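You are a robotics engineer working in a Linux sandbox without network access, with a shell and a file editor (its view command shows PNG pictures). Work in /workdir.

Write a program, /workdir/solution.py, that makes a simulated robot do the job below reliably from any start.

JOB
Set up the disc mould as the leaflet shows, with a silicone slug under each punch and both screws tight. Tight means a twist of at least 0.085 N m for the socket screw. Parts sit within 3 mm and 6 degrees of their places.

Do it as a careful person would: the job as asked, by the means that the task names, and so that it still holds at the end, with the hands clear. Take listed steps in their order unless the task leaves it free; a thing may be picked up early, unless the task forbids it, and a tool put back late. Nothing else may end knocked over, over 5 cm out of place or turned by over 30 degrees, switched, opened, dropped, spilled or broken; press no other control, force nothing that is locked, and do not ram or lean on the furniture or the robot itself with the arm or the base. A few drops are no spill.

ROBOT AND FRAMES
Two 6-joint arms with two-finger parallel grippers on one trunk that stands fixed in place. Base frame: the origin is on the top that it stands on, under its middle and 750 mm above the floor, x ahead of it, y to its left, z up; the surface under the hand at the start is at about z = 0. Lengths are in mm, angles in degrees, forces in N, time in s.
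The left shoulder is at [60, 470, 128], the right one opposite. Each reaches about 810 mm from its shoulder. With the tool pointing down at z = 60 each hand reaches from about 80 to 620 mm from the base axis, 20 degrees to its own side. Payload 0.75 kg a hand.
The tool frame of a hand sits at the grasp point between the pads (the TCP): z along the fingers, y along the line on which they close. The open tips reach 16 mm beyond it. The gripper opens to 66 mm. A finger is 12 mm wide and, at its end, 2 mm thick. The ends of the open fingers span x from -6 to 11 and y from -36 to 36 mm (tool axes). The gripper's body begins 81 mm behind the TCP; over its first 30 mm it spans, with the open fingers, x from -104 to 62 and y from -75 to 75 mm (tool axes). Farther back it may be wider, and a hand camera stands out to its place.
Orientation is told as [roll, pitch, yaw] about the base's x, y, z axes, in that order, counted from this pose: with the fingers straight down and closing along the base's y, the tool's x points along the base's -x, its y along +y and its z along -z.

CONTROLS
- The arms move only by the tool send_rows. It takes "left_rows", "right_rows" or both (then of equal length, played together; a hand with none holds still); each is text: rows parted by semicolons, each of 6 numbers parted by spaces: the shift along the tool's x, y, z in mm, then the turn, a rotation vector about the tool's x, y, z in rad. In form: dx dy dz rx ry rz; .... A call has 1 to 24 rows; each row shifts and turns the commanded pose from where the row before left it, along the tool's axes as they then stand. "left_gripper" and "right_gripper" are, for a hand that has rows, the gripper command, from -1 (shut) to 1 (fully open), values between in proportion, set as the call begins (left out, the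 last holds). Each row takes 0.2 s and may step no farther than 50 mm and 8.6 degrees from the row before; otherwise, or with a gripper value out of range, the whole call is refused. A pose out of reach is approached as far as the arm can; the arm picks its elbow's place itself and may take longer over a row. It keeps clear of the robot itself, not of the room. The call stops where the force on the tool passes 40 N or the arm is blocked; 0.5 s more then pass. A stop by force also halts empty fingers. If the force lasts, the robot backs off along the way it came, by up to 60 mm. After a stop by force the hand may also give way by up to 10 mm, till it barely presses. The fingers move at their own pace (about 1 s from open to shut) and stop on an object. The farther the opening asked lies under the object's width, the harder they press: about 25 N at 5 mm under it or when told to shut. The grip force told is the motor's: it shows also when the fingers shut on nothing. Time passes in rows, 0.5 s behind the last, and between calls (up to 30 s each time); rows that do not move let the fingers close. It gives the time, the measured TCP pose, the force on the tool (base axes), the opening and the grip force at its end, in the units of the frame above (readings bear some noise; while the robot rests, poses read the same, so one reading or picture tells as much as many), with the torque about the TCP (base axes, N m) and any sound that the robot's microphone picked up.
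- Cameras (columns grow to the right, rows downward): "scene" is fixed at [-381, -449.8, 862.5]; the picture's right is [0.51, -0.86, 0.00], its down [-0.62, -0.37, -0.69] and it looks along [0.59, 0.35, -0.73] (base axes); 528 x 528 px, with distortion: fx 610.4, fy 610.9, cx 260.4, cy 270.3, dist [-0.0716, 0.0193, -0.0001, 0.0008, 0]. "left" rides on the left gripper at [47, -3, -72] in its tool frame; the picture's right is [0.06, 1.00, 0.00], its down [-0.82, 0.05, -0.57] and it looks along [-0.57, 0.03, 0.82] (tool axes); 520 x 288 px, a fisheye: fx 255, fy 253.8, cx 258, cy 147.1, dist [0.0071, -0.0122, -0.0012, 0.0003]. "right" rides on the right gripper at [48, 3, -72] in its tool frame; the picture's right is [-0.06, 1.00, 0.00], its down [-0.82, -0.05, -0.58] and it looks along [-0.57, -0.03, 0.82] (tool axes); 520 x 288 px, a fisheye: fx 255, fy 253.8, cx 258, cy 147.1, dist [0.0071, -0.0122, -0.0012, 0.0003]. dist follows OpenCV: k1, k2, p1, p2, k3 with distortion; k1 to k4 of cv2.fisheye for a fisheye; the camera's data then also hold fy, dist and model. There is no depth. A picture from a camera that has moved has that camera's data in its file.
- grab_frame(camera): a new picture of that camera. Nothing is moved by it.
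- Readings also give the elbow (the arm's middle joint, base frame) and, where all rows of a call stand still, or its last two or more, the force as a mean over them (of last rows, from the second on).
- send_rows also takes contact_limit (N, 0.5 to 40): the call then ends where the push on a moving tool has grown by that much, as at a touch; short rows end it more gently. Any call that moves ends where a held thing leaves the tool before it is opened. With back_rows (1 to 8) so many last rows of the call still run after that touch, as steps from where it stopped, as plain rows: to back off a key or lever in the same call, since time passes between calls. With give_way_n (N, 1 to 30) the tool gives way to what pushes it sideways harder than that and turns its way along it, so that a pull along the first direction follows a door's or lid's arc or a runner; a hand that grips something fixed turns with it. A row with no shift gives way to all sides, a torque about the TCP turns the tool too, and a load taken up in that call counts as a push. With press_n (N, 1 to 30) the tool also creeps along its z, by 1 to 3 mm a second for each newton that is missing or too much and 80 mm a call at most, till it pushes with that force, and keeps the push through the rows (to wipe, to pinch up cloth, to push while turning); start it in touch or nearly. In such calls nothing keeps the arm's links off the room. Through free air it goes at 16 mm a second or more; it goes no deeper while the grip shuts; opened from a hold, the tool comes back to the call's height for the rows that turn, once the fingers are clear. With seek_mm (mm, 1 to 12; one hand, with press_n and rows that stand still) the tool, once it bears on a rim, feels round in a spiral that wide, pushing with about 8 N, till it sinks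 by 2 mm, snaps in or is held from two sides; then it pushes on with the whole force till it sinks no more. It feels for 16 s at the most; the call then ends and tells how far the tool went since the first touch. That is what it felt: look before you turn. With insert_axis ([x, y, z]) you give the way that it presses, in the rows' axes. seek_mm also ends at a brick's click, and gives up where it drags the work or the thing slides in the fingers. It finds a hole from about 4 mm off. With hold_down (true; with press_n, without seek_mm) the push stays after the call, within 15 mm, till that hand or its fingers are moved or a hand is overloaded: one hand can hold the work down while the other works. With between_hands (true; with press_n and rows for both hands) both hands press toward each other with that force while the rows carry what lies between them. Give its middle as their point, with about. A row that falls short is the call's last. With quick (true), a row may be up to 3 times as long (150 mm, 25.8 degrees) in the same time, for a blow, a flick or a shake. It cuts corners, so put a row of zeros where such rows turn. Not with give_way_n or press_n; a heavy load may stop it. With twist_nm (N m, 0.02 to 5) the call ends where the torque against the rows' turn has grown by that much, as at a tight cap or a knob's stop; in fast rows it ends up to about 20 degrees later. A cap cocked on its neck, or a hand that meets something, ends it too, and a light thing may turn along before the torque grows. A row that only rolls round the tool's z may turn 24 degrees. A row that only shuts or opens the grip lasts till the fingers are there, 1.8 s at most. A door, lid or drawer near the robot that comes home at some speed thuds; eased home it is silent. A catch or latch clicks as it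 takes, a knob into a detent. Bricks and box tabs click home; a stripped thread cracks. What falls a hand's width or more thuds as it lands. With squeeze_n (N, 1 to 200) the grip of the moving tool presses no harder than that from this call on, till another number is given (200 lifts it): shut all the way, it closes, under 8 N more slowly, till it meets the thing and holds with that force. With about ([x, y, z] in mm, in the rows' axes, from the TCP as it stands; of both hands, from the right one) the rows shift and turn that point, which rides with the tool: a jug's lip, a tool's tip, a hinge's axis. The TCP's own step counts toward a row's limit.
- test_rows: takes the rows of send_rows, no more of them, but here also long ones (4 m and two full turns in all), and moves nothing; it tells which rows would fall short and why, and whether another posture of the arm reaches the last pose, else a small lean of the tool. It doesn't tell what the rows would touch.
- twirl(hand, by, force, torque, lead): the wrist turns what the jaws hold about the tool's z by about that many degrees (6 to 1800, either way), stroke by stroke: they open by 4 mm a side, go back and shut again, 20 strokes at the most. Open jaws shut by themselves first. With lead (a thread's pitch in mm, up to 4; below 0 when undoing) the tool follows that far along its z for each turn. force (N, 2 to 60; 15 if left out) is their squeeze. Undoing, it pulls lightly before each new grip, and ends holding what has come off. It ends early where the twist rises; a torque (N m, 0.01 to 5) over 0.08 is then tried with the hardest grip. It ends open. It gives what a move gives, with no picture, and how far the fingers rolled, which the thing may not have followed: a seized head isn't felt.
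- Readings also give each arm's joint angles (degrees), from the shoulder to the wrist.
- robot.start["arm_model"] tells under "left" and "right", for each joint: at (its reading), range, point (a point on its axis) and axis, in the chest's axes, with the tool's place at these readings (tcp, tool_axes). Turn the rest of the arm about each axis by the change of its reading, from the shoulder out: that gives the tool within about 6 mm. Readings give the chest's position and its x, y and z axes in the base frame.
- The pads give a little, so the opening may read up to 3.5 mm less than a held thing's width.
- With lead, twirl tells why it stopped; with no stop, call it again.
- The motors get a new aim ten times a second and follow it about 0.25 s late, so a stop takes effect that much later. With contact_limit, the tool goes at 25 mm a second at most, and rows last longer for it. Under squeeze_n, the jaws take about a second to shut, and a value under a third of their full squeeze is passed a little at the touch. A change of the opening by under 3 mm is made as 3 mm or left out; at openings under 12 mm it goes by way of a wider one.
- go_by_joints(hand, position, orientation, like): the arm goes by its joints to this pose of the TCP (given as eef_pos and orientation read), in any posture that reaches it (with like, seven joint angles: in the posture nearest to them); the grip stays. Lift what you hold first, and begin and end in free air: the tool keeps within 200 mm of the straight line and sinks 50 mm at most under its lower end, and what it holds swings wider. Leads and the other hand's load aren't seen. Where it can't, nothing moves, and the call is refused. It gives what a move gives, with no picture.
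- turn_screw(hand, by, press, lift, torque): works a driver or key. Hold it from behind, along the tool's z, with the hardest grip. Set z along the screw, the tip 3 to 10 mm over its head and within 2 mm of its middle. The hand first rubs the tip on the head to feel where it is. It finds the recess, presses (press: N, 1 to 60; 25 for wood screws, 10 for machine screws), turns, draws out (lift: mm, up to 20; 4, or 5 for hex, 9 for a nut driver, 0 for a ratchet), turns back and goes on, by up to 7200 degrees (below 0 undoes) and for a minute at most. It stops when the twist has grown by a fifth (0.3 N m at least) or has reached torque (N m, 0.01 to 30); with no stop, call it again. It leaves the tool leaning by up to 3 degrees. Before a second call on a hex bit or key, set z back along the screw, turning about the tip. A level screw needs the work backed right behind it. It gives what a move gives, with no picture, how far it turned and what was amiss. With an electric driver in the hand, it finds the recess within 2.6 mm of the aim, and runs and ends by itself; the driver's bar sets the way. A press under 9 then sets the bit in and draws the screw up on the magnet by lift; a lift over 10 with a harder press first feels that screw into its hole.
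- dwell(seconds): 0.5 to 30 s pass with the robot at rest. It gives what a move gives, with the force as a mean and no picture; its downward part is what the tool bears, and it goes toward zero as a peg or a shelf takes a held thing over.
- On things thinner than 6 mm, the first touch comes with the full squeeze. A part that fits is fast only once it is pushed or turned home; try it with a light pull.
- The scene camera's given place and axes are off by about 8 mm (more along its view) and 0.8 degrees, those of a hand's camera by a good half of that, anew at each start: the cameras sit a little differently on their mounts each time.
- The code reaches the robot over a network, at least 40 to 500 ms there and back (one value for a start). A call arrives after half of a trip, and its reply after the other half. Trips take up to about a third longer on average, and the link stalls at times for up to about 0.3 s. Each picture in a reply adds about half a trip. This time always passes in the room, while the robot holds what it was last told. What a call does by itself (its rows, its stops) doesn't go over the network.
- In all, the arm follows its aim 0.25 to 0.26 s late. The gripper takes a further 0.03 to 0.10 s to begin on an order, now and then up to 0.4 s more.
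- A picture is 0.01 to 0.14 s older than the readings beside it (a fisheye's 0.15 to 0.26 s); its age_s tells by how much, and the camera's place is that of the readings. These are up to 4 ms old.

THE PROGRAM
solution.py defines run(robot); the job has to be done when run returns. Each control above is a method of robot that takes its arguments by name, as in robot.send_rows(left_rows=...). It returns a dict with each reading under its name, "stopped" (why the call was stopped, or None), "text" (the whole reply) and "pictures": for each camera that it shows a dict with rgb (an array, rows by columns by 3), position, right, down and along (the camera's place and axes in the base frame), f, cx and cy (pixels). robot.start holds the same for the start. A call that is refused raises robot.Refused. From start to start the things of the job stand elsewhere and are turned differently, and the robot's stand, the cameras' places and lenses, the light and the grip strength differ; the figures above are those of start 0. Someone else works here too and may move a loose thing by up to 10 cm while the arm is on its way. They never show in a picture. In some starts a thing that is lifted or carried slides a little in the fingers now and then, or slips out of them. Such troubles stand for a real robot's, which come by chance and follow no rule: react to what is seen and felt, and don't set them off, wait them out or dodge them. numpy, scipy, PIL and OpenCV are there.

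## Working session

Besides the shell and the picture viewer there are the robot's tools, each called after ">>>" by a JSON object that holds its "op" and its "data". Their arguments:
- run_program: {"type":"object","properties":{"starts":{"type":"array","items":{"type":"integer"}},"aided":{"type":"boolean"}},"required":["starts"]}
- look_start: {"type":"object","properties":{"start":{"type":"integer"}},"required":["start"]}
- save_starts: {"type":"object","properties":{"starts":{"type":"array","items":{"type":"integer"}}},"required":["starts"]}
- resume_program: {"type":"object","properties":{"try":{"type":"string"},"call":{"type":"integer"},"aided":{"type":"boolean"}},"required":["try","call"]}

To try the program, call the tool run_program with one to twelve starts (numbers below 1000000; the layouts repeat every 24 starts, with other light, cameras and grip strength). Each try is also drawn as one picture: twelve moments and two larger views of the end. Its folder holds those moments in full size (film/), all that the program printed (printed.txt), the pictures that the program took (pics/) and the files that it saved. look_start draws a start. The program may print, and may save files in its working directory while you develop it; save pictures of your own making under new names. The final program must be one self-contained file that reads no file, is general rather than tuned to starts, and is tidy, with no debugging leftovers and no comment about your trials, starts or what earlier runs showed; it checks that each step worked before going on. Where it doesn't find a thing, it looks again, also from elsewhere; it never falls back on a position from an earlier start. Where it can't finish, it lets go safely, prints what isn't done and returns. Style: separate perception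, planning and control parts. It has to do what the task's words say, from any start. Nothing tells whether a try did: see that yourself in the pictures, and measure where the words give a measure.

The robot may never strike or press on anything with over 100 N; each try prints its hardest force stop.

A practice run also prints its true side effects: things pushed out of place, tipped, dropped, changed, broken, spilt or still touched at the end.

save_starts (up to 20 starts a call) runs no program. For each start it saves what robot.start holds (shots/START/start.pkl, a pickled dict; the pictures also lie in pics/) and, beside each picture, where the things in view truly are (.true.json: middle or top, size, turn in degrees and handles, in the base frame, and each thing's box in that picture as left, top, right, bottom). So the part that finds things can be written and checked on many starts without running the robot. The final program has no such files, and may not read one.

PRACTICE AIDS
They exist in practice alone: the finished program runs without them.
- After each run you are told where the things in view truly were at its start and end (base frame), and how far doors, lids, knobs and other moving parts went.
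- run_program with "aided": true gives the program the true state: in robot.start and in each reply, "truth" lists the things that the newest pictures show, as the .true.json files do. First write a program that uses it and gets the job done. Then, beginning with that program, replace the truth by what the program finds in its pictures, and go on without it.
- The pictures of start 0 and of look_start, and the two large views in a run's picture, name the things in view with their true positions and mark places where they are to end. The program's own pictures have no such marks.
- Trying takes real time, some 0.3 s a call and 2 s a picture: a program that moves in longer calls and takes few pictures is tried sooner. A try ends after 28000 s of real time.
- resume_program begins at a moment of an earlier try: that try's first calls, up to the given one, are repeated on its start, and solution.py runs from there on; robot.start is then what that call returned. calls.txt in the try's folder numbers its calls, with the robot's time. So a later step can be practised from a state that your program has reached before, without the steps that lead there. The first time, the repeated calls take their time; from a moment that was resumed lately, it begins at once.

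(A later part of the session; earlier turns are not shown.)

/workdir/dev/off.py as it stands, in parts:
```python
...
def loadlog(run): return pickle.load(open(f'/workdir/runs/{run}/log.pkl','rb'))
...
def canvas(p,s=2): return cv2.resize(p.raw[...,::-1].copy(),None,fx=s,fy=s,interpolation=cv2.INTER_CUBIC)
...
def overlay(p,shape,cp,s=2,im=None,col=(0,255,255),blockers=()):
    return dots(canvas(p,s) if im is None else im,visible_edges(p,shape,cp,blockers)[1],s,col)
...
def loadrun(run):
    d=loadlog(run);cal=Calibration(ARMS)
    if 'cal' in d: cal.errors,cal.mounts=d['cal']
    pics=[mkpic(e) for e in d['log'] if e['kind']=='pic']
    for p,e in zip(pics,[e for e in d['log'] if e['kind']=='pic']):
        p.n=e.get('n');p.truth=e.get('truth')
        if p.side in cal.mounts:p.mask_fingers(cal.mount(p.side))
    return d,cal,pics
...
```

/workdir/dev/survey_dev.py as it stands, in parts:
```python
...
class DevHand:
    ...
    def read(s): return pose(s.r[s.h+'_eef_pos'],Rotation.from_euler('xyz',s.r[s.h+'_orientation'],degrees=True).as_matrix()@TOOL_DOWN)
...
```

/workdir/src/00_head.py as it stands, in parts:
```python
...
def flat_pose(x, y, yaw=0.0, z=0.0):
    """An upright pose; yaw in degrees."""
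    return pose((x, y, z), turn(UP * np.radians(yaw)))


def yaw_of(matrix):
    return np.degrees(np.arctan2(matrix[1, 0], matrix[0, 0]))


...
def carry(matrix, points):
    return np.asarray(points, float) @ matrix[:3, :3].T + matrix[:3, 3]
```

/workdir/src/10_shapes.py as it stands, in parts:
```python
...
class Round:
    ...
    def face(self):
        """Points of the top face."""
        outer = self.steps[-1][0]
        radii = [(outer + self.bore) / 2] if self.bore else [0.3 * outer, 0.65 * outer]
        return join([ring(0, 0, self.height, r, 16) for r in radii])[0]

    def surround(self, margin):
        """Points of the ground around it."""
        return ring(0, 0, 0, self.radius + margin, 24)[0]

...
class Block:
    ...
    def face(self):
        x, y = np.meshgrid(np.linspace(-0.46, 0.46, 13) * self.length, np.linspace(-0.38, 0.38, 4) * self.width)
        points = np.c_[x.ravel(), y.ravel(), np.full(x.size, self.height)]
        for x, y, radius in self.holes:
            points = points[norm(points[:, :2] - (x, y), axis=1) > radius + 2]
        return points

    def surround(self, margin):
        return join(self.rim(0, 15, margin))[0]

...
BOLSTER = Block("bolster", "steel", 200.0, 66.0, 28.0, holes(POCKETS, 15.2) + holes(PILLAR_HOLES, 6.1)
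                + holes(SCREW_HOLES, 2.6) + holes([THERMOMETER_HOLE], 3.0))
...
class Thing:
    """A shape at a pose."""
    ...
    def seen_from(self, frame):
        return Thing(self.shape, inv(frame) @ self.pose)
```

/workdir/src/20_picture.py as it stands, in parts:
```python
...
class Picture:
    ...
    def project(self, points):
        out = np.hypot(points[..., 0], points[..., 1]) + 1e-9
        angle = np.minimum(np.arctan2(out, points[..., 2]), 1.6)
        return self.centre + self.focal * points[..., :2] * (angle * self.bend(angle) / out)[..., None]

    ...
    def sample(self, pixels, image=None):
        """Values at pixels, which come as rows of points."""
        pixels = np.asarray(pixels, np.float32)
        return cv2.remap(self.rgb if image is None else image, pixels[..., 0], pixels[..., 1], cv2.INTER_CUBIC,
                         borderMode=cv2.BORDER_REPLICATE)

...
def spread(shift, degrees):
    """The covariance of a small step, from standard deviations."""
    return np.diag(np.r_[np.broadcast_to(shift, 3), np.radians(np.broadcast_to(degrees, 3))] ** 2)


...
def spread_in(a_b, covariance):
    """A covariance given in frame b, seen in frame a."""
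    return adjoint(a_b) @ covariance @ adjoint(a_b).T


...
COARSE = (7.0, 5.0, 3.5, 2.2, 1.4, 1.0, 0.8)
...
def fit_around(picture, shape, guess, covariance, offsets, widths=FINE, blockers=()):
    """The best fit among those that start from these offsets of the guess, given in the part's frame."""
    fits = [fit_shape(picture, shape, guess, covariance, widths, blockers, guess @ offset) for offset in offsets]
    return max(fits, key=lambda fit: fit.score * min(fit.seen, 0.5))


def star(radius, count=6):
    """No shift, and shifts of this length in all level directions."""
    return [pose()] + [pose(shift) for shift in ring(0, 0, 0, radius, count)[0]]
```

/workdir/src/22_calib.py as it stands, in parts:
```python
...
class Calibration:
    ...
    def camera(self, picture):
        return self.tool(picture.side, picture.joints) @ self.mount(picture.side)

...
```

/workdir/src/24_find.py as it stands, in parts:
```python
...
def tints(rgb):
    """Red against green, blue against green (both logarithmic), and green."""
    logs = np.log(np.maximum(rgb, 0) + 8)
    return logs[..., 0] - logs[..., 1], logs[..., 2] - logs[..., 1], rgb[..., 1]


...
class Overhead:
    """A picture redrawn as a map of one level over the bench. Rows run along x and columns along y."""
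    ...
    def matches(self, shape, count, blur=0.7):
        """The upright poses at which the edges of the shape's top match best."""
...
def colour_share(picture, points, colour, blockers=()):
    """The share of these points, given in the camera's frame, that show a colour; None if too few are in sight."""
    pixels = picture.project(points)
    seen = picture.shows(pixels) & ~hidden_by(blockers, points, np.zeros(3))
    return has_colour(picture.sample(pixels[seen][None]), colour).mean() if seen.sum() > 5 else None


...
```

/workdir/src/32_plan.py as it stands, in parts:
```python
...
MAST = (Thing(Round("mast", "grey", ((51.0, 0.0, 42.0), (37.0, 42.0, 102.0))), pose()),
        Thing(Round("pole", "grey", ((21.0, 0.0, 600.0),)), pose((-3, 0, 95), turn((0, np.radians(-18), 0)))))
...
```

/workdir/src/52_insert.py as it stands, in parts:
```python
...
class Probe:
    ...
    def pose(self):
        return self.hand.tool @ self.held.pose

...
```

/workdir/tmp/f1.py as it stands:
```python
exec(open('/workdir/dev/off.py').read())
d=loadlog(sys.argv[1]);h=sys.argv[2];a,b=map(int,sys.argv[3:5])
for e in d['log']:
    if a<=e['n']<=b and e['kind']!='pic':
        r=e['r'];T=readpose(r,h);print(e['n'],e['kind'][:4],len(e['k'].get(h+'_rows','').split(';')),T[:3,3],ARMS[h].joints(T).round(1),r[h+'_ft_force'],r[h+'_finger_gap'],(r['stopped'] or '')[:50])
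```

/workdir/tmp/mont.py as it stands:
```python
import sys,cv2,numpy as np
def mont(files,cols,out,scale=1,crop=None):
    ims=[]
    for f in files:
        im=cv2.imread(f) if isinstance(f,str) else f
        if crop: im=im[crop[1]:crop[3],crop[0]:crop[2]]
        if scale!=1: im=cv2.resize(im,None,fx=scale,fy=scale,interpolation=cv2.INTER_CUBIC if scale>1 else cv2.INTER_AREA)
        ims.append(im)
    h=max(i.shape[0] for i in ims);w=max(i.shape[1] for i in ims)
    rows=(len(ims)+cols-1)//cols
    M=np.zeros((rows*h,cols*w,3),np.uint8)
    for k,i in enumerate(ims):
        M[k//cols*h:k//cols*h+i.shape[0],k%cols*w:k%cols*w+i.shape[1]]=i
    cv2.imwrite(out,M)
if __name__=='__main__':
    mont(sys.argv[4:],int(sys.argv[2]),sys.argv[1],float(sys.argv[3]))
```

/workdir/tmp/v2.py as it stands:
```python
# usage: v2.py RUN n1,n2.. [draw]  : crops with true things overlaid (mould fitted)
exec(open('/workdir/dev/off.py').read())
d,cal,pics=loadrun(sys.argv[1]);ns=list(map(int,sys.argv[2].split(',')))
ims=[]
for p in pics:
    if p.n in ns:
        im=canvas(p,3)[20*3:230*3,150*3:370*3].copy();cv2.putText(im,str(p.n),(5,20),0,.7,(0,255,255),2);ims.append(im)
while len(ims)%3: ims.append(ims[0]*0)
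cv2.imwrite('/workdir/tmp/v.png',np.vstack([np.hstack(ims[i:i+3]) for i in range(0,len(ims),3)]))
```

View /workdir/runs/026_start2/film.png

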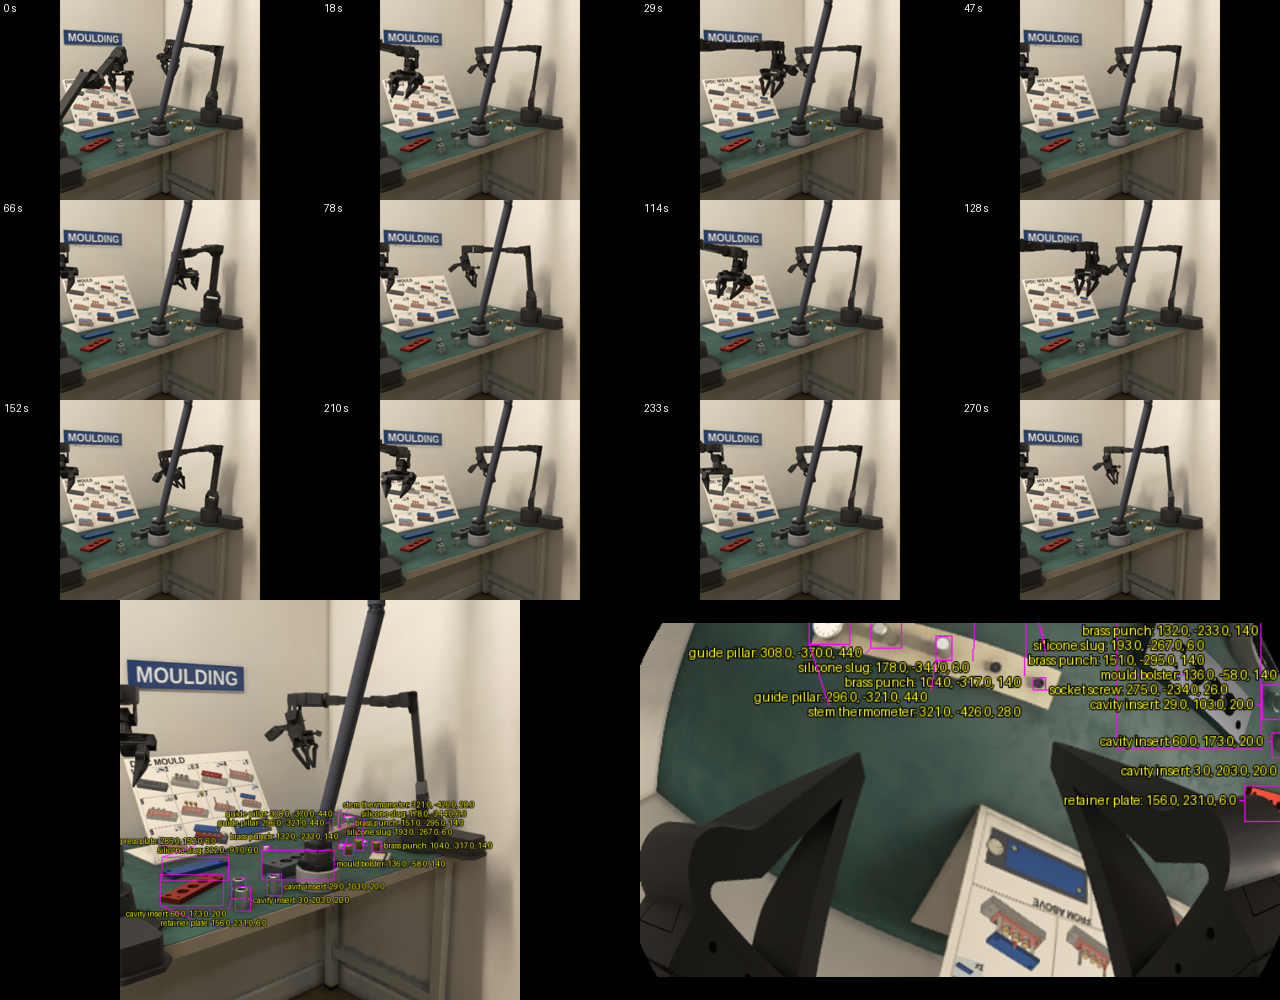

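```bash
cd /workdir && cat > tmp/b1.py <<'EOF'
exec(open('/workdir/dev/off.py').read())
def note(*a): print(*a)
d,cal,pics=loadrun(sys.argv[1])
ims=[]
for p in [p for p in pics if p.side=='right'][:8]:
    cam=cal.camera(p);im=canvas(p,1)
    for guess in Overhead(p,cam,28,2.5).matches(BOLSTER,5):
        g=inv(cam)@guess
        bl=[m.seen_from(cam) for m in MAST]
        own=colour_share(p,carry(g,BOLSTER.face()),'steel',bl);ar=colour_share(p,carry(g,BOLSTER.surround(9)),'mat',[*bl,Thing(BOLSTER,g)])
        if norm(guess[:2,3]-(136,-58))<70:
            fit=max((fit_around(p,BOLSTER,g@s,spread_in(inv(g),spread(9,3)),star(4,4),COARSE,bl) for s in [pose(),flat_pose(0,0,180)]),key=lambda f:f.score)
            px=p.project(carry(fit.pose,BOLSTER.face()));rgb=p.sample(px[None])[0]
            print(p.n,guess[:2,3],round(yaw_of(guess)),own,ar,fit.score,fit.seen,np.median(rgb,0),np.median(np.array(tints(rgb)),1))
            overlay(p,BOLSTER,fit.pose,1,im)
    ims.append(im)
mont(ims,2,'tmp/a.png')
EOF
python tmp/b1.py 026_start2
```

```text
33 [152.5 -82.5] -80 1.0 0.09090909090909091 0.9473921645333089 0.7386363636363636 [154.49 145.18 141.17] [  0.05  -0.03 145.18]
33 [147.5 -57.5] 100 1.0 0.23809523809523808 0.9480273762920627 0.7301136363636364 [154.51 145.16 141.15] [  0.06  -0.03 145.16]
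33 [ 157.5 -117.5] -80 0.7575757575757576 0.16666666666666666 0.582999139132954 0.9232954545454546 [136.36 128.55 124.91] [  0.05  -0.03 128.55]
33 [140.  -27.5] 104 0.9411764705882353 0.0 0.6780111619222178 0.48579545454545453 [138.99 131.06 127.53] [  0.06  -0.03 131.06]
39 [142.5 -47.5] -80 1.0 0.08333333333333333 0.958218288554384 0.6477272727272727 [224.06 212.77 208.92] [  0.05  -0.02 212.77]
39 [137.5 -22.5] 100 1.0 0.0 0.8716462068420304 0.5738636363636364 [219.54 208.5  203.42] [  0.05  -0.02 208.5 ]
39 [147.5 -82.5] -80 0.9375 0.2413793103448276 0.5942701864256414 0.8181818181818182 [221.3  209.94 205.69] [  0.05  -0.02 209.94]
39 [127.5  10. ] 104 0.9333333333333333 0.0 0.7303922778689022 0.4034090909090909 [208.93 197.68 193.69] [  0.05  -0.02 197.68]
42 [137.5 -40. ] -84 1.0 0.14285714285714285 0.9660660879671106 0.4318181818181818 [162.29 153.38 149.08] [  0.05  -0.03 153.38]
42 [135. -15.] 96 1.0 0.0 0.8465136303380516 0.38920454545454547 [167.63 158.15 152.93] [  0.05  -0.03 158.15]
42 [140. -75.] -88 0.8333333333333334 0.4 0.43495125139068547 0.5795454545454546 [163.07 153.88 148.77] [  0.05  -0.03 153.88]
42 [140. -85.] 92 0.9090909090909091 0.5 0.4593675140435469 0.5482954545454546 [152.45 144.15 139.98] [  0.05  -0.03 144.15]
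42 [ 140.  -107.5] -88 0.875 0.4375 0.39240023470565233 0.6477272727272727 [132.39 125.31 122.22] [  0.05  -0.03 125.31]
45 [135. -40.] -84 1.0 0.30434782608695654 0.9588984822010043 0.9517045454545454 [171.67 162.27 158.14] [  0.05  -0.02 162.27]
45 [132.5 -15. ] 96 1.0 0.13043478260869565 0.7885577073680985 0.9545454545454546 [167.66 160.94 155.18] [  0.05  -0.02 160.94]
48 [140.  -42.5] -80 1.0 0.16666666666666666 0.9463487753717783 1.0 [212.02 201.83 198.49] [  0.05  -0.02 201.83]
48 [137.5 -20. ] 100 1.0 0.08333333333333333 0.789669027359248 1.0 [209.83 199.97 196.74] [  0.05  -0.02 199.97]
48 [145.  -77.5] -80 0.9210526315789473 0.4444444444444444 0.5581428747761878 1.0 [171.57 164.84 163.55] [  0.04  -0.02 164.84]
51 [145.  -47.5] -80 1.0 0.45454545454545453 0.9559003955999139 0.4005681818181818 [98.17 92.23 87.63] [ 0.06 -0.06 92.23]
54 [152.5 -57.5] -80 1.0 0.25 0.9619778090925317 0.9630681818181818 [153.98 146.56 143.95] [  0.05  -0.02 146.56]
54 [147.5 -35. ] 100 0.9411764705882353 0.05263157894736842 0.962705919062003 0.9630681818181818 [153.98 146.55 143.94] [  0.05  -0.02 146.55]
54 [145.   0.] 100 0.7586206896551724 0.0 0.6694605713529255 0.7869318181818182 [133.37 126.53 123.74] [  0.05  -0.02 126.53]
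54 [157.5 -90. ] -80 0.8648648648648649 0.35 0.600163455031944 0.96875 [138.62 131.85 128.57] [  0.05  -0.02 131.85]
```

View /workdir/tmp/a.png

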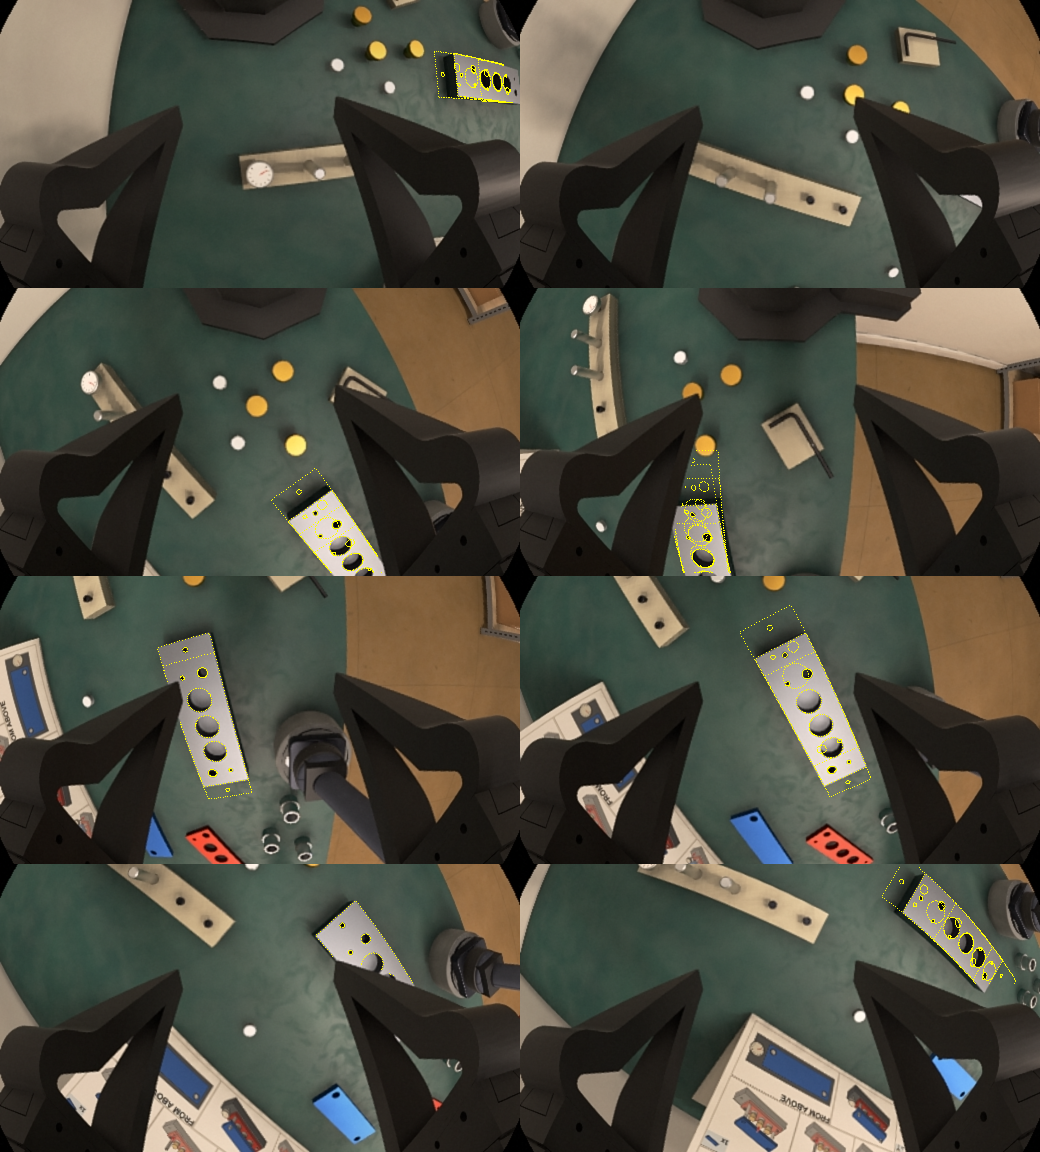

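```bash
cd /workdir && sed -n 69,78p runs/026_start3/notes.txt | cut -c1-220; sed -n 125,240p runs/026_start3/notes.txt | grep -v "  gap\|group" | cut -c1-200
```

```text
 157 == 2 insert
 157  take insert left 0 300.0 [ 32.88 114.84   0.  ]
 161   spare insert 0.73 1.00 [-1.32 -0.87 -0.1 ]
 163   spare insert 0.74 1.00 [-0.11 -0.14 -0.03]
 169   shut 23.8 32.5 [-0.45 -0.01  0.55]
 171   held 0.65 0.76 [-0.31 -0.05  0.4   0.03 -0.71  0.  ] slid 0.65 [-0.46 -0.06  0.73  0.08 -0.63  0.  ] 23.8
 173 TROUBLE Bump the left arm was stopped: stopped in row 6 (left hand): the held thing left the tool; the commanded pose is now the measured one
 203 cands insert [([68.0, 78.0], 1.55)]
 203  take insert left 0 270.0 [68.2  78.38  0.  ]
 207   spare insert 0.71 1.00 [-0.23  0.79 -0.09]
 281 == 4 screw
 283  take screw right 0 60.0 [ 280.64 -105.73   13.  ]
 287   spare screw 0.82 0.67 [-0.03  0.16  0.01]
 289   spare screw 0.71 0.64 [ 0.09 -0.12  0.04]
 295   shut 8.5 32.9 [-0.77  0.34 -0.3 ]
 297   held 0.73 0.62 [-0.26 -0.16 -0.03  0.45 -2.46  0.  ] slid 0.74 [ 0.13 -0.16 -0.69  0.85 -3.13  0.  ] 8.4
 300   held 0.79 0.62 [-0.4  -0.15 -0.11  0.39 -1.92  0.  ] slid 0.82 [ 0.25 -0.15 -1.25  0.71 -2.61  0.  ] 8.4
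 300   target 0.92 0.30 [0.38 0.   0.03]
 302   held 0.81 0.62 [-0.39 -0.15 -0.11  0.41 -1.44  0.  ] slid 0.81 [ 0.04 -0.14 -0.88  0.69 -1.89  0.  ] 8.4
 302   target 0.91 0.27 [0.43 0.01 0.04]
 302   peck (0, 0) [ 1.12  1.2   9.3  -0.24 -0.   -0.05]
 317      sunk 4.2 lag 3.9 10.9
 317   sunk to 28.2
 320   check 0.27 0.67 [-0.02  0.01 -0.95  0.11  0.14 -0.  ] []
 322   check 0.29 0.62 [ 0.04 -0.05  1.15  0.25  0.16  0.  ] []
 322 == 5 screw
 322  take screw right 0 60.0 [ 275.56 -147.42   13.  ]
 326   spare screw 0.82 0.67 [-0.01  0.19  0.01]
 328   spare screw 0.73 0.64 [-0.24 -0.2   0.02]
 330   shut 8.4 33.9 [-0.12  0.5  -1.36]
 332   held 0.74 0.62 [-0.25 -0.16  0.01  0.13 -1.35 -0.01] slid 0.75 [-0.55 -0.17  0.54  0.11 -1.37 -0.04] 8.4
 335   held 0.79 0.62 [-0.22 -0.12 -0.03  0.23 -1.48 -0.01] slid 0.82 [-0.28 -0.09  0.01  0.45 -1.65 -0.02] 8.4
 335   target 0.97 0.30 [ 0.11 -0.31 -0.02]
 337   held 0.76 0.62 [-0.12 -0.16 -0.04  0.29 -0.87 -0.01] slid 0.77 [ 0.01 -0.16 -0.32  0.29 -1.07 -0.04] 8.4
 337   target 0.96 0.28 [ 0.13 -0.26 -0.03]
 337   peck (0, 0) [-0.92 -0.01  9.   -0.47  0.06 -0.15]
 348      sunk 2.4 lag 2.2 11.9
 348   sunk to 26.4
 351   check 0.79 0.67 [ 0.06  0.1   0.9  -0.56  0.01 -0.  ] []
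 353   check 0.82 0.62 [-0.03  0.05 -0.31 -0.24 -0.36 -0.  ] []
 353 == tighten
 356  turn left 38.57499209809754 -201.42500790190246
 359   screw 0.20 0.67 [ 0.11  0.   -0.18] 26.0 []
 365   stroke {'quick': True} (0.0, 22.6) 0.0 lag 0.09 turned 240 None
 371   stroke {'quick': True} (0.0, 25.5) 0.0 lag 0.38 turned 239 None
 379   stroke {'quick': True} (0.0, 26.0) 0.0 lag 0.24 turned 239 None
 387   stroke {'quick': True} (0.0, 26.5) 0.0 lag 0.38 turned 239 None
 393   stroke {'quick': True} (0.0, 25.7) 0.0 lag 0.38 turned 239 None
 398   screw 0.23 0.67 [-0.16  0.19  0.54] 22.66666666666666 []
 404   stroke {'quick': True} (0.0, 26.0) 0.0 lag 0.39 turned 239 None
 411   stroke {'quick': True} (0.0, 25.7) 0.0 lag 0.32 turned 239 None
 418   stroke {'quick': True} (0.0, 25.3) 0.0 lag 0.41 turned 239 None
 423   stroke {'quick': True} (0.0, 26.1) 0.0 lag 0.20 turned 239 None
 428   screw 0.24 0.43 [ 0.13 -0.2  -0.62] 20.0 []
 434   stroke {'twist_nm': 0.07} (0.0, 25.8) 0.0 lag 0.11 turned 239 None
 441   stroke {'twist_nm': 0.07} (0.0, 25.8) 0.0 lag 0.71 turned 239 None
 447   stroke {'twist_nm': 0.07} (0.0, 26.2) 0.0 lag 0.97 turned 239 None
 456   stroke {'twist_nm': 0.07} (0.0, 25.8) 0.0 lag 0.85 turned 239 None
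 462   stroke {'twist_nm': 0.07} (0.0, 25.5) 0.0 lag 0.85 turned 239 None
 469   screw 0.37 0.24 [ 0.08 -0.2  -0.75] 20.0 []
 477   stroke {} (0.0, 25.8) 0.0 lag -55.11 turned 293 None
 485   screw 0.00 0.00 [ 0.  0. -0.] 20.0 []
 493   stroke {} (0.0, 25.5) 0.0 lag -55.46 turned 294 None
 501   screw 0.13 0.47 [0.11 0.11 0.08] 20.0 []
 509   stroke {} (0.0, 25.6) 0.0 lag -55.41 turned 294 None
 515   screw 0.21 0.41 [ 0.3  -0.33 -1.33] 20.0 []
 516 == tighten
 520  turn right 191.41415708807736 -48.58584291192264
 524   screw 0.72 0.64 [-0.21  0.02 -0.32] 26.0 []
 530   stroke {'quick': True} (7.8, 33.1) 7.6 lag 0.60 turned 239 None
 535   stroke {'quick': True} (8.4, 33.0) 8.4 lag 0.43 turned 239 None
 540   stroke {'quick': True} (8.2, 33.0) 8.2 lag 0.22 turned 239 None
 548   stroke {'quick': True} (8.4, 32.5) 8.4 lag 0.35 turned 239 None
 556   stroke {'quick': True} (8.4, 33.0) 8.2 lag 0.37 turned 239 None
 561   screw 0.77 0.64 [-0.22  0.01 -0.15] 22.66666666666666 []
 567   stroke {'quick': True} (8.2, 33.1) 8.2 lag 0.42 turned 239 None
 575   stroke {'quick': True} (8.5, 33.1) 8.5 lag 0.69 turned 239 None
 582   stroke {'quick': True} (8.5, 32.7) 8.4 lag 0.29 turned 239 None
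 590   stroke {'quick': True} (8.4, 32.4) 8.4 lag 0.93 turned 239 None
 595   screw 0.75 0.42 [-0.33  0.17 -0.22] 20.0 []
 600   stroke {'twist_nm': 0.07} (8.4, 32.6) 8.5 lag 0.00 turned 4 stopped in row 3 (right hand): the torque grew by the amount asked; the commanded pose is 
 605   screw 0.79 0.42 [-0.3   0.15 -0.21] 20.0 []
 610   stroke {} (8.2, 33.3) 8.2 lag 1.12 turned 238 None
 615   screw 0.80 0.42 [-0.34  0.13 -0.25] 20.0 []
 620   stroke {} (8.2, 33.5) 8.2 lag 0.64 turned 239 None
 625   screw 0.77 0.42 [-0.33  0.15 -0.26] 20.0 []
 630   stroke {} (8.2, 33.3) 8.2 lag 1.10 turned 238 None
 635   screw 0.77 0.42 [-0.31  0.13 -0.22] 20.0 []
```

```bash
cd /workdir && python tmp/v2.py 026_start3 297,300,302,320,322,359 && sed -n 136,153p runs/026_start3/notes.txt | cut -c1-200; python tmp/f1.py 026_start3 right 302 321; python tmp/f1.py 026_start3 left 455 486
```

```text
 302   group bolster 0.79 0.36 [-0.26  0.5   0.6   0.63 -0.08 -0.06]
 302   target 0.91 0.27 [0.43 0.01 0.04]
 302   peck (0, 0) [ 1.12  1.2   9.3  -0.24 -0.   -0.05]
 303      gap 9.3 miss 0.9 down 3.0 lag -inf [0.03 0.4  4.7 ] 1.6
 304      gap 4.7 miss 0.4 down 2.2 lag 1.4 [-0.12  0.37  3.91] 3.2
 305      gap 3.9 miss 0.4 down 1.7 lag 1.9 [-0.8   0.07  2.71] 2.9
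 306      gap 2.7 miss 0.9 down 0.0 lag -1.4 [ 0.55 -0.29  1.28] 2.4
 307      gap 1.3 miss 0.7 down 0.0 lag -2.8 [ 0.77 -1.02 -0.26] -0.8
 308      gap -0.3 miss 1.2 down 0.0 lag -3.3 [ 0.27 -0.98 -0.77] 0.7
 309      gap -0.8 miss 0.9 down 1.7 lag -1.8 [ 0.1   0.39 -0.94] 2.3
 310      gap -0.9 miss 0.6 down 1.7 lag -1.5 [-0.37 -0.01 -2.34] 1.0
 311      gap -2.3 miss 0.5 down 1.7 lag -1.2 [-0.5  -0.22 -3.76] 0.9
 317      sunk 4.2 lag 3.9 10.9
 317   sunk to 28.2
 320   group bolster 0.72 0.42 [-0.37  0.62 -0.65  0.83  0.19  0.15]
 320   check 0.27 0.67 [-0.02  0.01 -0.95  0.11  0.14 -0.  ] []
 322   group bolster 0.65 0.35 [-0.01  0.35  0.47  0.22  0.14  0.05]
 322   check 0.29 0.62 [ 0.04 -0.05  1.15  0.25  0.16  0.  ] []
303 send 1 [135.4  11.6  76.9] [82.2 32.8 71.1 -2.8 80.9  3.8] [-0.8, -3.6, 1.6] 8.4 
304 send 1 [135.3  11.6  76.1] [82.2 33.  71.  -2.7 80.9  3.7] [0.3, -0.5, 3.2] 8.4 
305 send 1 [134.7  11.4  74.9] [82.2 33.1 71.  -2.5 80.9  3.7] [0.3, -0.6, 2.9] 8.4 
306 send 1 [136.   11.1  73.5] [82.1 33.2 71.1 -2.6 80.9  3.8] [-0.2, 1.5, 2.4] 8.4 
307 send 1 [136.2  10.5  72. ] [82.1 33.4 71.2 -2.7 80.9  3.9] [-1.3, -9.1, -0.8] 8.4 
308 send 1 [135.7  10.6  71.5] [82.2 33.5 71.1 -2.7 80.9  3.8] [-1.8, -7.7, 0.7] 8.4 
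309 send 1 [135.5  11.8  71.3] [82.2 33.5 71.1 -2.7 80.6  3.8] [-0.6, -0.8, 2.3] 8.4 
310 send 1 [135.1  11.5  69.9] [82.2 33.6 71.1 -2.6 80.6  3.8] [-1.4, -6.0, 1.0] 8.4 
311 send 1 [135.   11.4  68.5] [82.2 33.8 71.  -2.6 80.7  3.8] [-0.3, -4.0, 0.9] 8.4 
312 send 1 [135.1  11.9  68. ] [82.2 33.8 71.1 -2.6 80.4  3.8] [1.1, 1.8, 4.1] 8.4 
313 send 1 [134.6  11.9  65.3] [82.2 34.  71.3 -2.4 80.1  3.8] [-0.1, 2.2, 3.3] 8.4 
314 send 1 [134.1  11.4  62.8] [82.2 34.1 71.6 -2.4 79.8  3.8] [1.1, 2.1, 3.9] 8.4 
315 send 1 [134.4  11.6  60.5] [82.2 34.3 71.8 -2.4 79.5  3.8] [0.9, -1.0, 6.4] 8.4 
316 send 1 [134.4  12.   60.5] [82.2 34.3 71.8 -2.4 79.4  3.8] [2.2, 2.2, 9.3] 8.4 
317 send 1 [134.6  12.6  60.4] [82.2 34.2 71.9 -2.4 79.   3.8] [1.0, 2.7, 10.9] 8.4 
318 send 1 [134.2  11.8  55.6] [82.2 34.6 72.3 -2.4 78.6  3.9] [-0.2, -2.8, 2.6] 17.6 
319 send 6 [133.3  11.7  85.5] [82.3 33.1 69.  -2.4 83.6  4.1] [0.3, 1.0, -5.2] 17.4 
321 send 4 [185.    1.9  84.7] [76.4 33.1 69.2 -3.  83.2 -1.6] [-0.4, -1.0, 1.6] 17.4 
455 send 24 [123.5  11.2  54. ] [ 83.4  26.1  86.9  -3.2  66.5 -66.6] [1.6, -12.2, 1.1] 0.0 
456 send 7 [123.4  13.8  54.1] [  83.4   25.7   87.7   -3.3   66.3 -120.6] [0.4, -10.3, 1.5] 0.0 
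457 send 1 [123.1  13.9  54.1] [  83.4   25.6   87.8   -3.2   66.2 -120.9] [-0.1, -2.4, -0.7] 18.0 
458 send 16 [124.7  13.4  54.1] [ 82.9  25.7  87.6  -2.5  66.2 118.5] [0.3, -6.2, 1.0] 18.1 
459 send 2 [125.6  14.2  54. ] [ 83.   25.7  87.6  -2.9  66.4 118.8] [1.4, -8.2, -0.4] 18.0 
460 send 1 [126.1  14.7  54.1] [ 83.   25.7  87.6  -3.1  66.5 118.9] [1.1, -5.8, -0.6] 0.0 
461 send 24 [125.   11.8  53.9] [ 83.   26.2  86.9  -2.8  66.7 -66.6] [1.1, -7.7, 1.6] 0.0 
462 send 7 [122.2  13.7  54.1] [  83.4   25.8   87.5   -2.9   66.5 -120.6] [1.1, -7.3, 0.7] 0.0 
463 send 1 [122.3  13.6  54.1] [  83.4   25.7   87.7   -3.    66.3 -120.8] [2.3, -9.6, 1.7] 18.0 
464 send 16 [123.6  12.8  57.7] [  83.3   25.3   87.6   -3.    66.3 -120.6] [0.2, 3.9, 1.0] 18.0 stopped in row 1 (left hand): the force on the too
465 send 24 [125.4  13.1  63.9] [  83.    25.    86.7   -2.7   67.7 -175.2] [0.7, -2.8, -4.4] 18.0 
466 send 24 [96.6 13.7 63.1] [  89.9   24.5   88.4  -11.3   67.1 -175.4] [1.5, -12.8, 0.2] 18.0 
467 send 6 [96.6 13.5 63.3] [  90.    24.5   88.4  -11.4   67.  -175.4] [0.5, -11.0, -0.4] 18.0 
468 go_b 1 [96.6 13.4 63.4] [  90.    24.4   88.5  -11.4   66.9 -175.4] [0.0, -0.5, -0.6] 18.0 
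470 send 24 [96.5 13.3 63.5] [  90.    24.4   88.4  -11.4   67.  -175.4] [-0.4, -3.1, -0.1] 18.0 
471 send 17 [96.2 13.4 63.7] [  90.    24.4   88.5  -11.4   67.  -175.4] [-0.1, -2.1, -0.5] 18.0 
472 send 2 [99.2 12.1 61.4] [  89.8   24.4   89.   -12.    65.7 -174.3] [-0.2, -10.6, -0.1] 18.0 
473 send 2 [101.8  15.2  57.2] [  89.3   24.    90.4  -11.5   64.3 -173.6] [0.2, -12.5, -1.7] 18.0 
474 send 2 [103.4  17.1  54.8] [  88.7   23.9   91.1  -10.6   63.7 -173.1] [0.0, -12.5, -0.9] 18.0 
475 send 1 [103.3  17.3  55.2] [  88.6   23.6   91.4  -10.4   63.3 -173.2] [-0.5, -11.9, -0.7] 0.0 
476 send 24 [104.3  17.2  55.4] [  88.6   23.6   91.3  -10.7   63.4 -174.8] [0.3, -8.9, -1.5] 0.0 
477 send 7 [102.7  17.1  55.7] [  88.9   23.6   91.4  -11.1   63.3 -174.9] [0.1, -6.1, -2.1] 0.0 
478 send 1 [102.7  17.3  55.8] [  88.9   23.5   91.5  -11.1   63.3 -175.1] [0.4, -10.9, -2.1] 18.0 
479 send 16 [104.1  15.9  54.1] [  89.3   24.    91.2  -12.5   63.4 -102. ] [0.5, 9.1, 0.4] 18.0 
480 send 24 [104.1  15.7  54.1] [  89.3   24.    91.2  -12.5   63.4 -102. ] [0.3, 8.2, -0.4] 18.0 
481 send 24 [110.5  16.2  54.3] [  86.5   23.5   91.6   -7.5   62.2 -161.2] [-1.8, 10.4, 0.3] 18.0 
482 send 24 [114.3  17.1  54.6] [  85.7   23.5   91.5   -6.5   62.5 -175.5] [-0.6, 4.2, -0.4] 18.0 
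483 send 1 [114.3  17.   54.7] [  85.7   23.5   91.4   -6.5   62.5 -175.5] [0.0, 4.8, -0.3] 18.0 
484 go_b 1 [114.   16.3  54.5] [  85.7   23.5   91.4   -6.5   62.3 -175.4] [-0.1, -4.9, 0.6] 18.0 
486 send 24 [113.2  15.   55.1] [  86.1   23.5   91.4   -7.1   62.1 -175.3] [0.3, -0.7, -0.3] 18.0 
```

View /workdir/tmp/v.png

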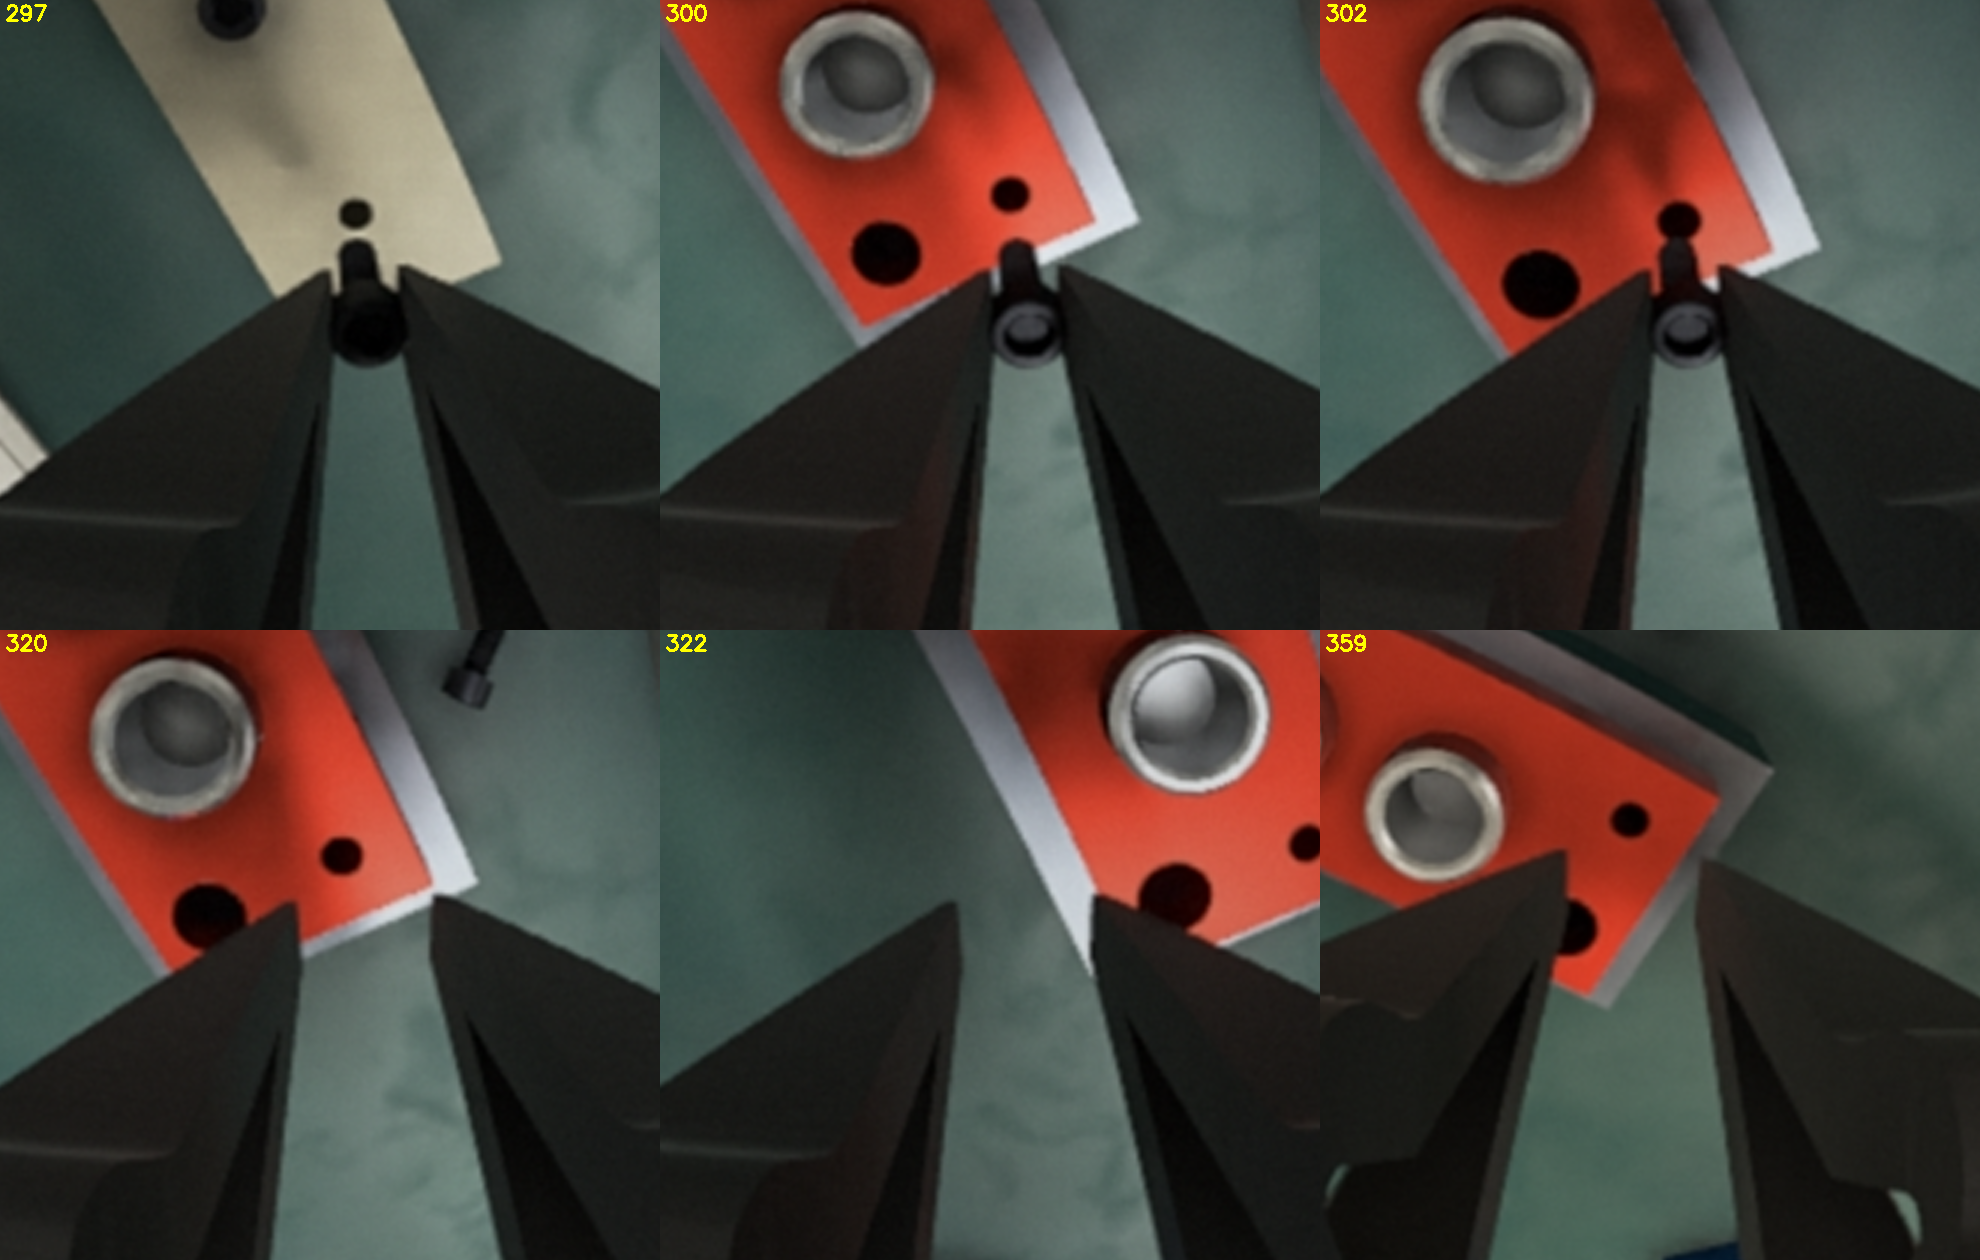

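```bash
cd /workdir && cat > tmp/st.py <<'EOF'
exec(open('/workdir/dev/off.py').read())
for run in sorted(glob.glob('/workdir/runs/%s_start*'%sys.argv[1]),key=lambda r:int(r.split('start')[1])):
    d=loadlog(run.split('/')[-1])
    for e in d['log']:
        if e['kind']!='pic':
            r=e['r'];s=r.get('stopped')
            if s and 'torque grew' not in s: print(run.split('/')[-1],e['n'],e['tag'],{k:v for k,v in e['k'].items() if 'rows' not in k},s[:230])
            t=r['text']
            if 'sound' in t.lower() or 'heard' in t.lower():
                i=max(t.lower().find('sound'),t.lower().find('heard'));print('   ',run.split('/')[-1],e['n'],e['tag'],t[i:i+80].replace('\n',' '))
EOF
python tmp/st.py 026
```

```text
026_start3 173 2 insert {} stopped in row 6 (left hand): the held thing left the tool; the commanded pose is now the measured one
026_start3 464 5 screw {'quick': True} stopped in row 1 (left hand): the force on the tool passed its limit at 40 N (the readings are from after the stop); the commanded pose is now the measured one
026_start5 403 5 screw {} stopped in row 2 (left hand): the force on the tool passed its limit at 40 N (the readings are from after the stop); the commanded pose is now the measured one
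026_start5 858 14 press plate {} stopped in row 7 (left hand): the held thing left the tool; the commanded pose is now the measured one
026_start6 961 13 pillar {} stopped in row 6 (right hand): the held thing left the tool; the commanded pose is now the measured one
026_start8 546 5 screw {} stopped in row 16 (right hand): the force on the tool passed its limit at 40 N (the readings are from after the stop); the commanded pose is now the measured one
026_start9 985 13 pillar {} stopped in row 6 (right hand): the held thing left the tool; the commanded pose is now the measured one
026_start9 1083 14 press plate {} stopped in row 3 (left hand): the held thing left the tool; the commanded pose is now the measured one
```

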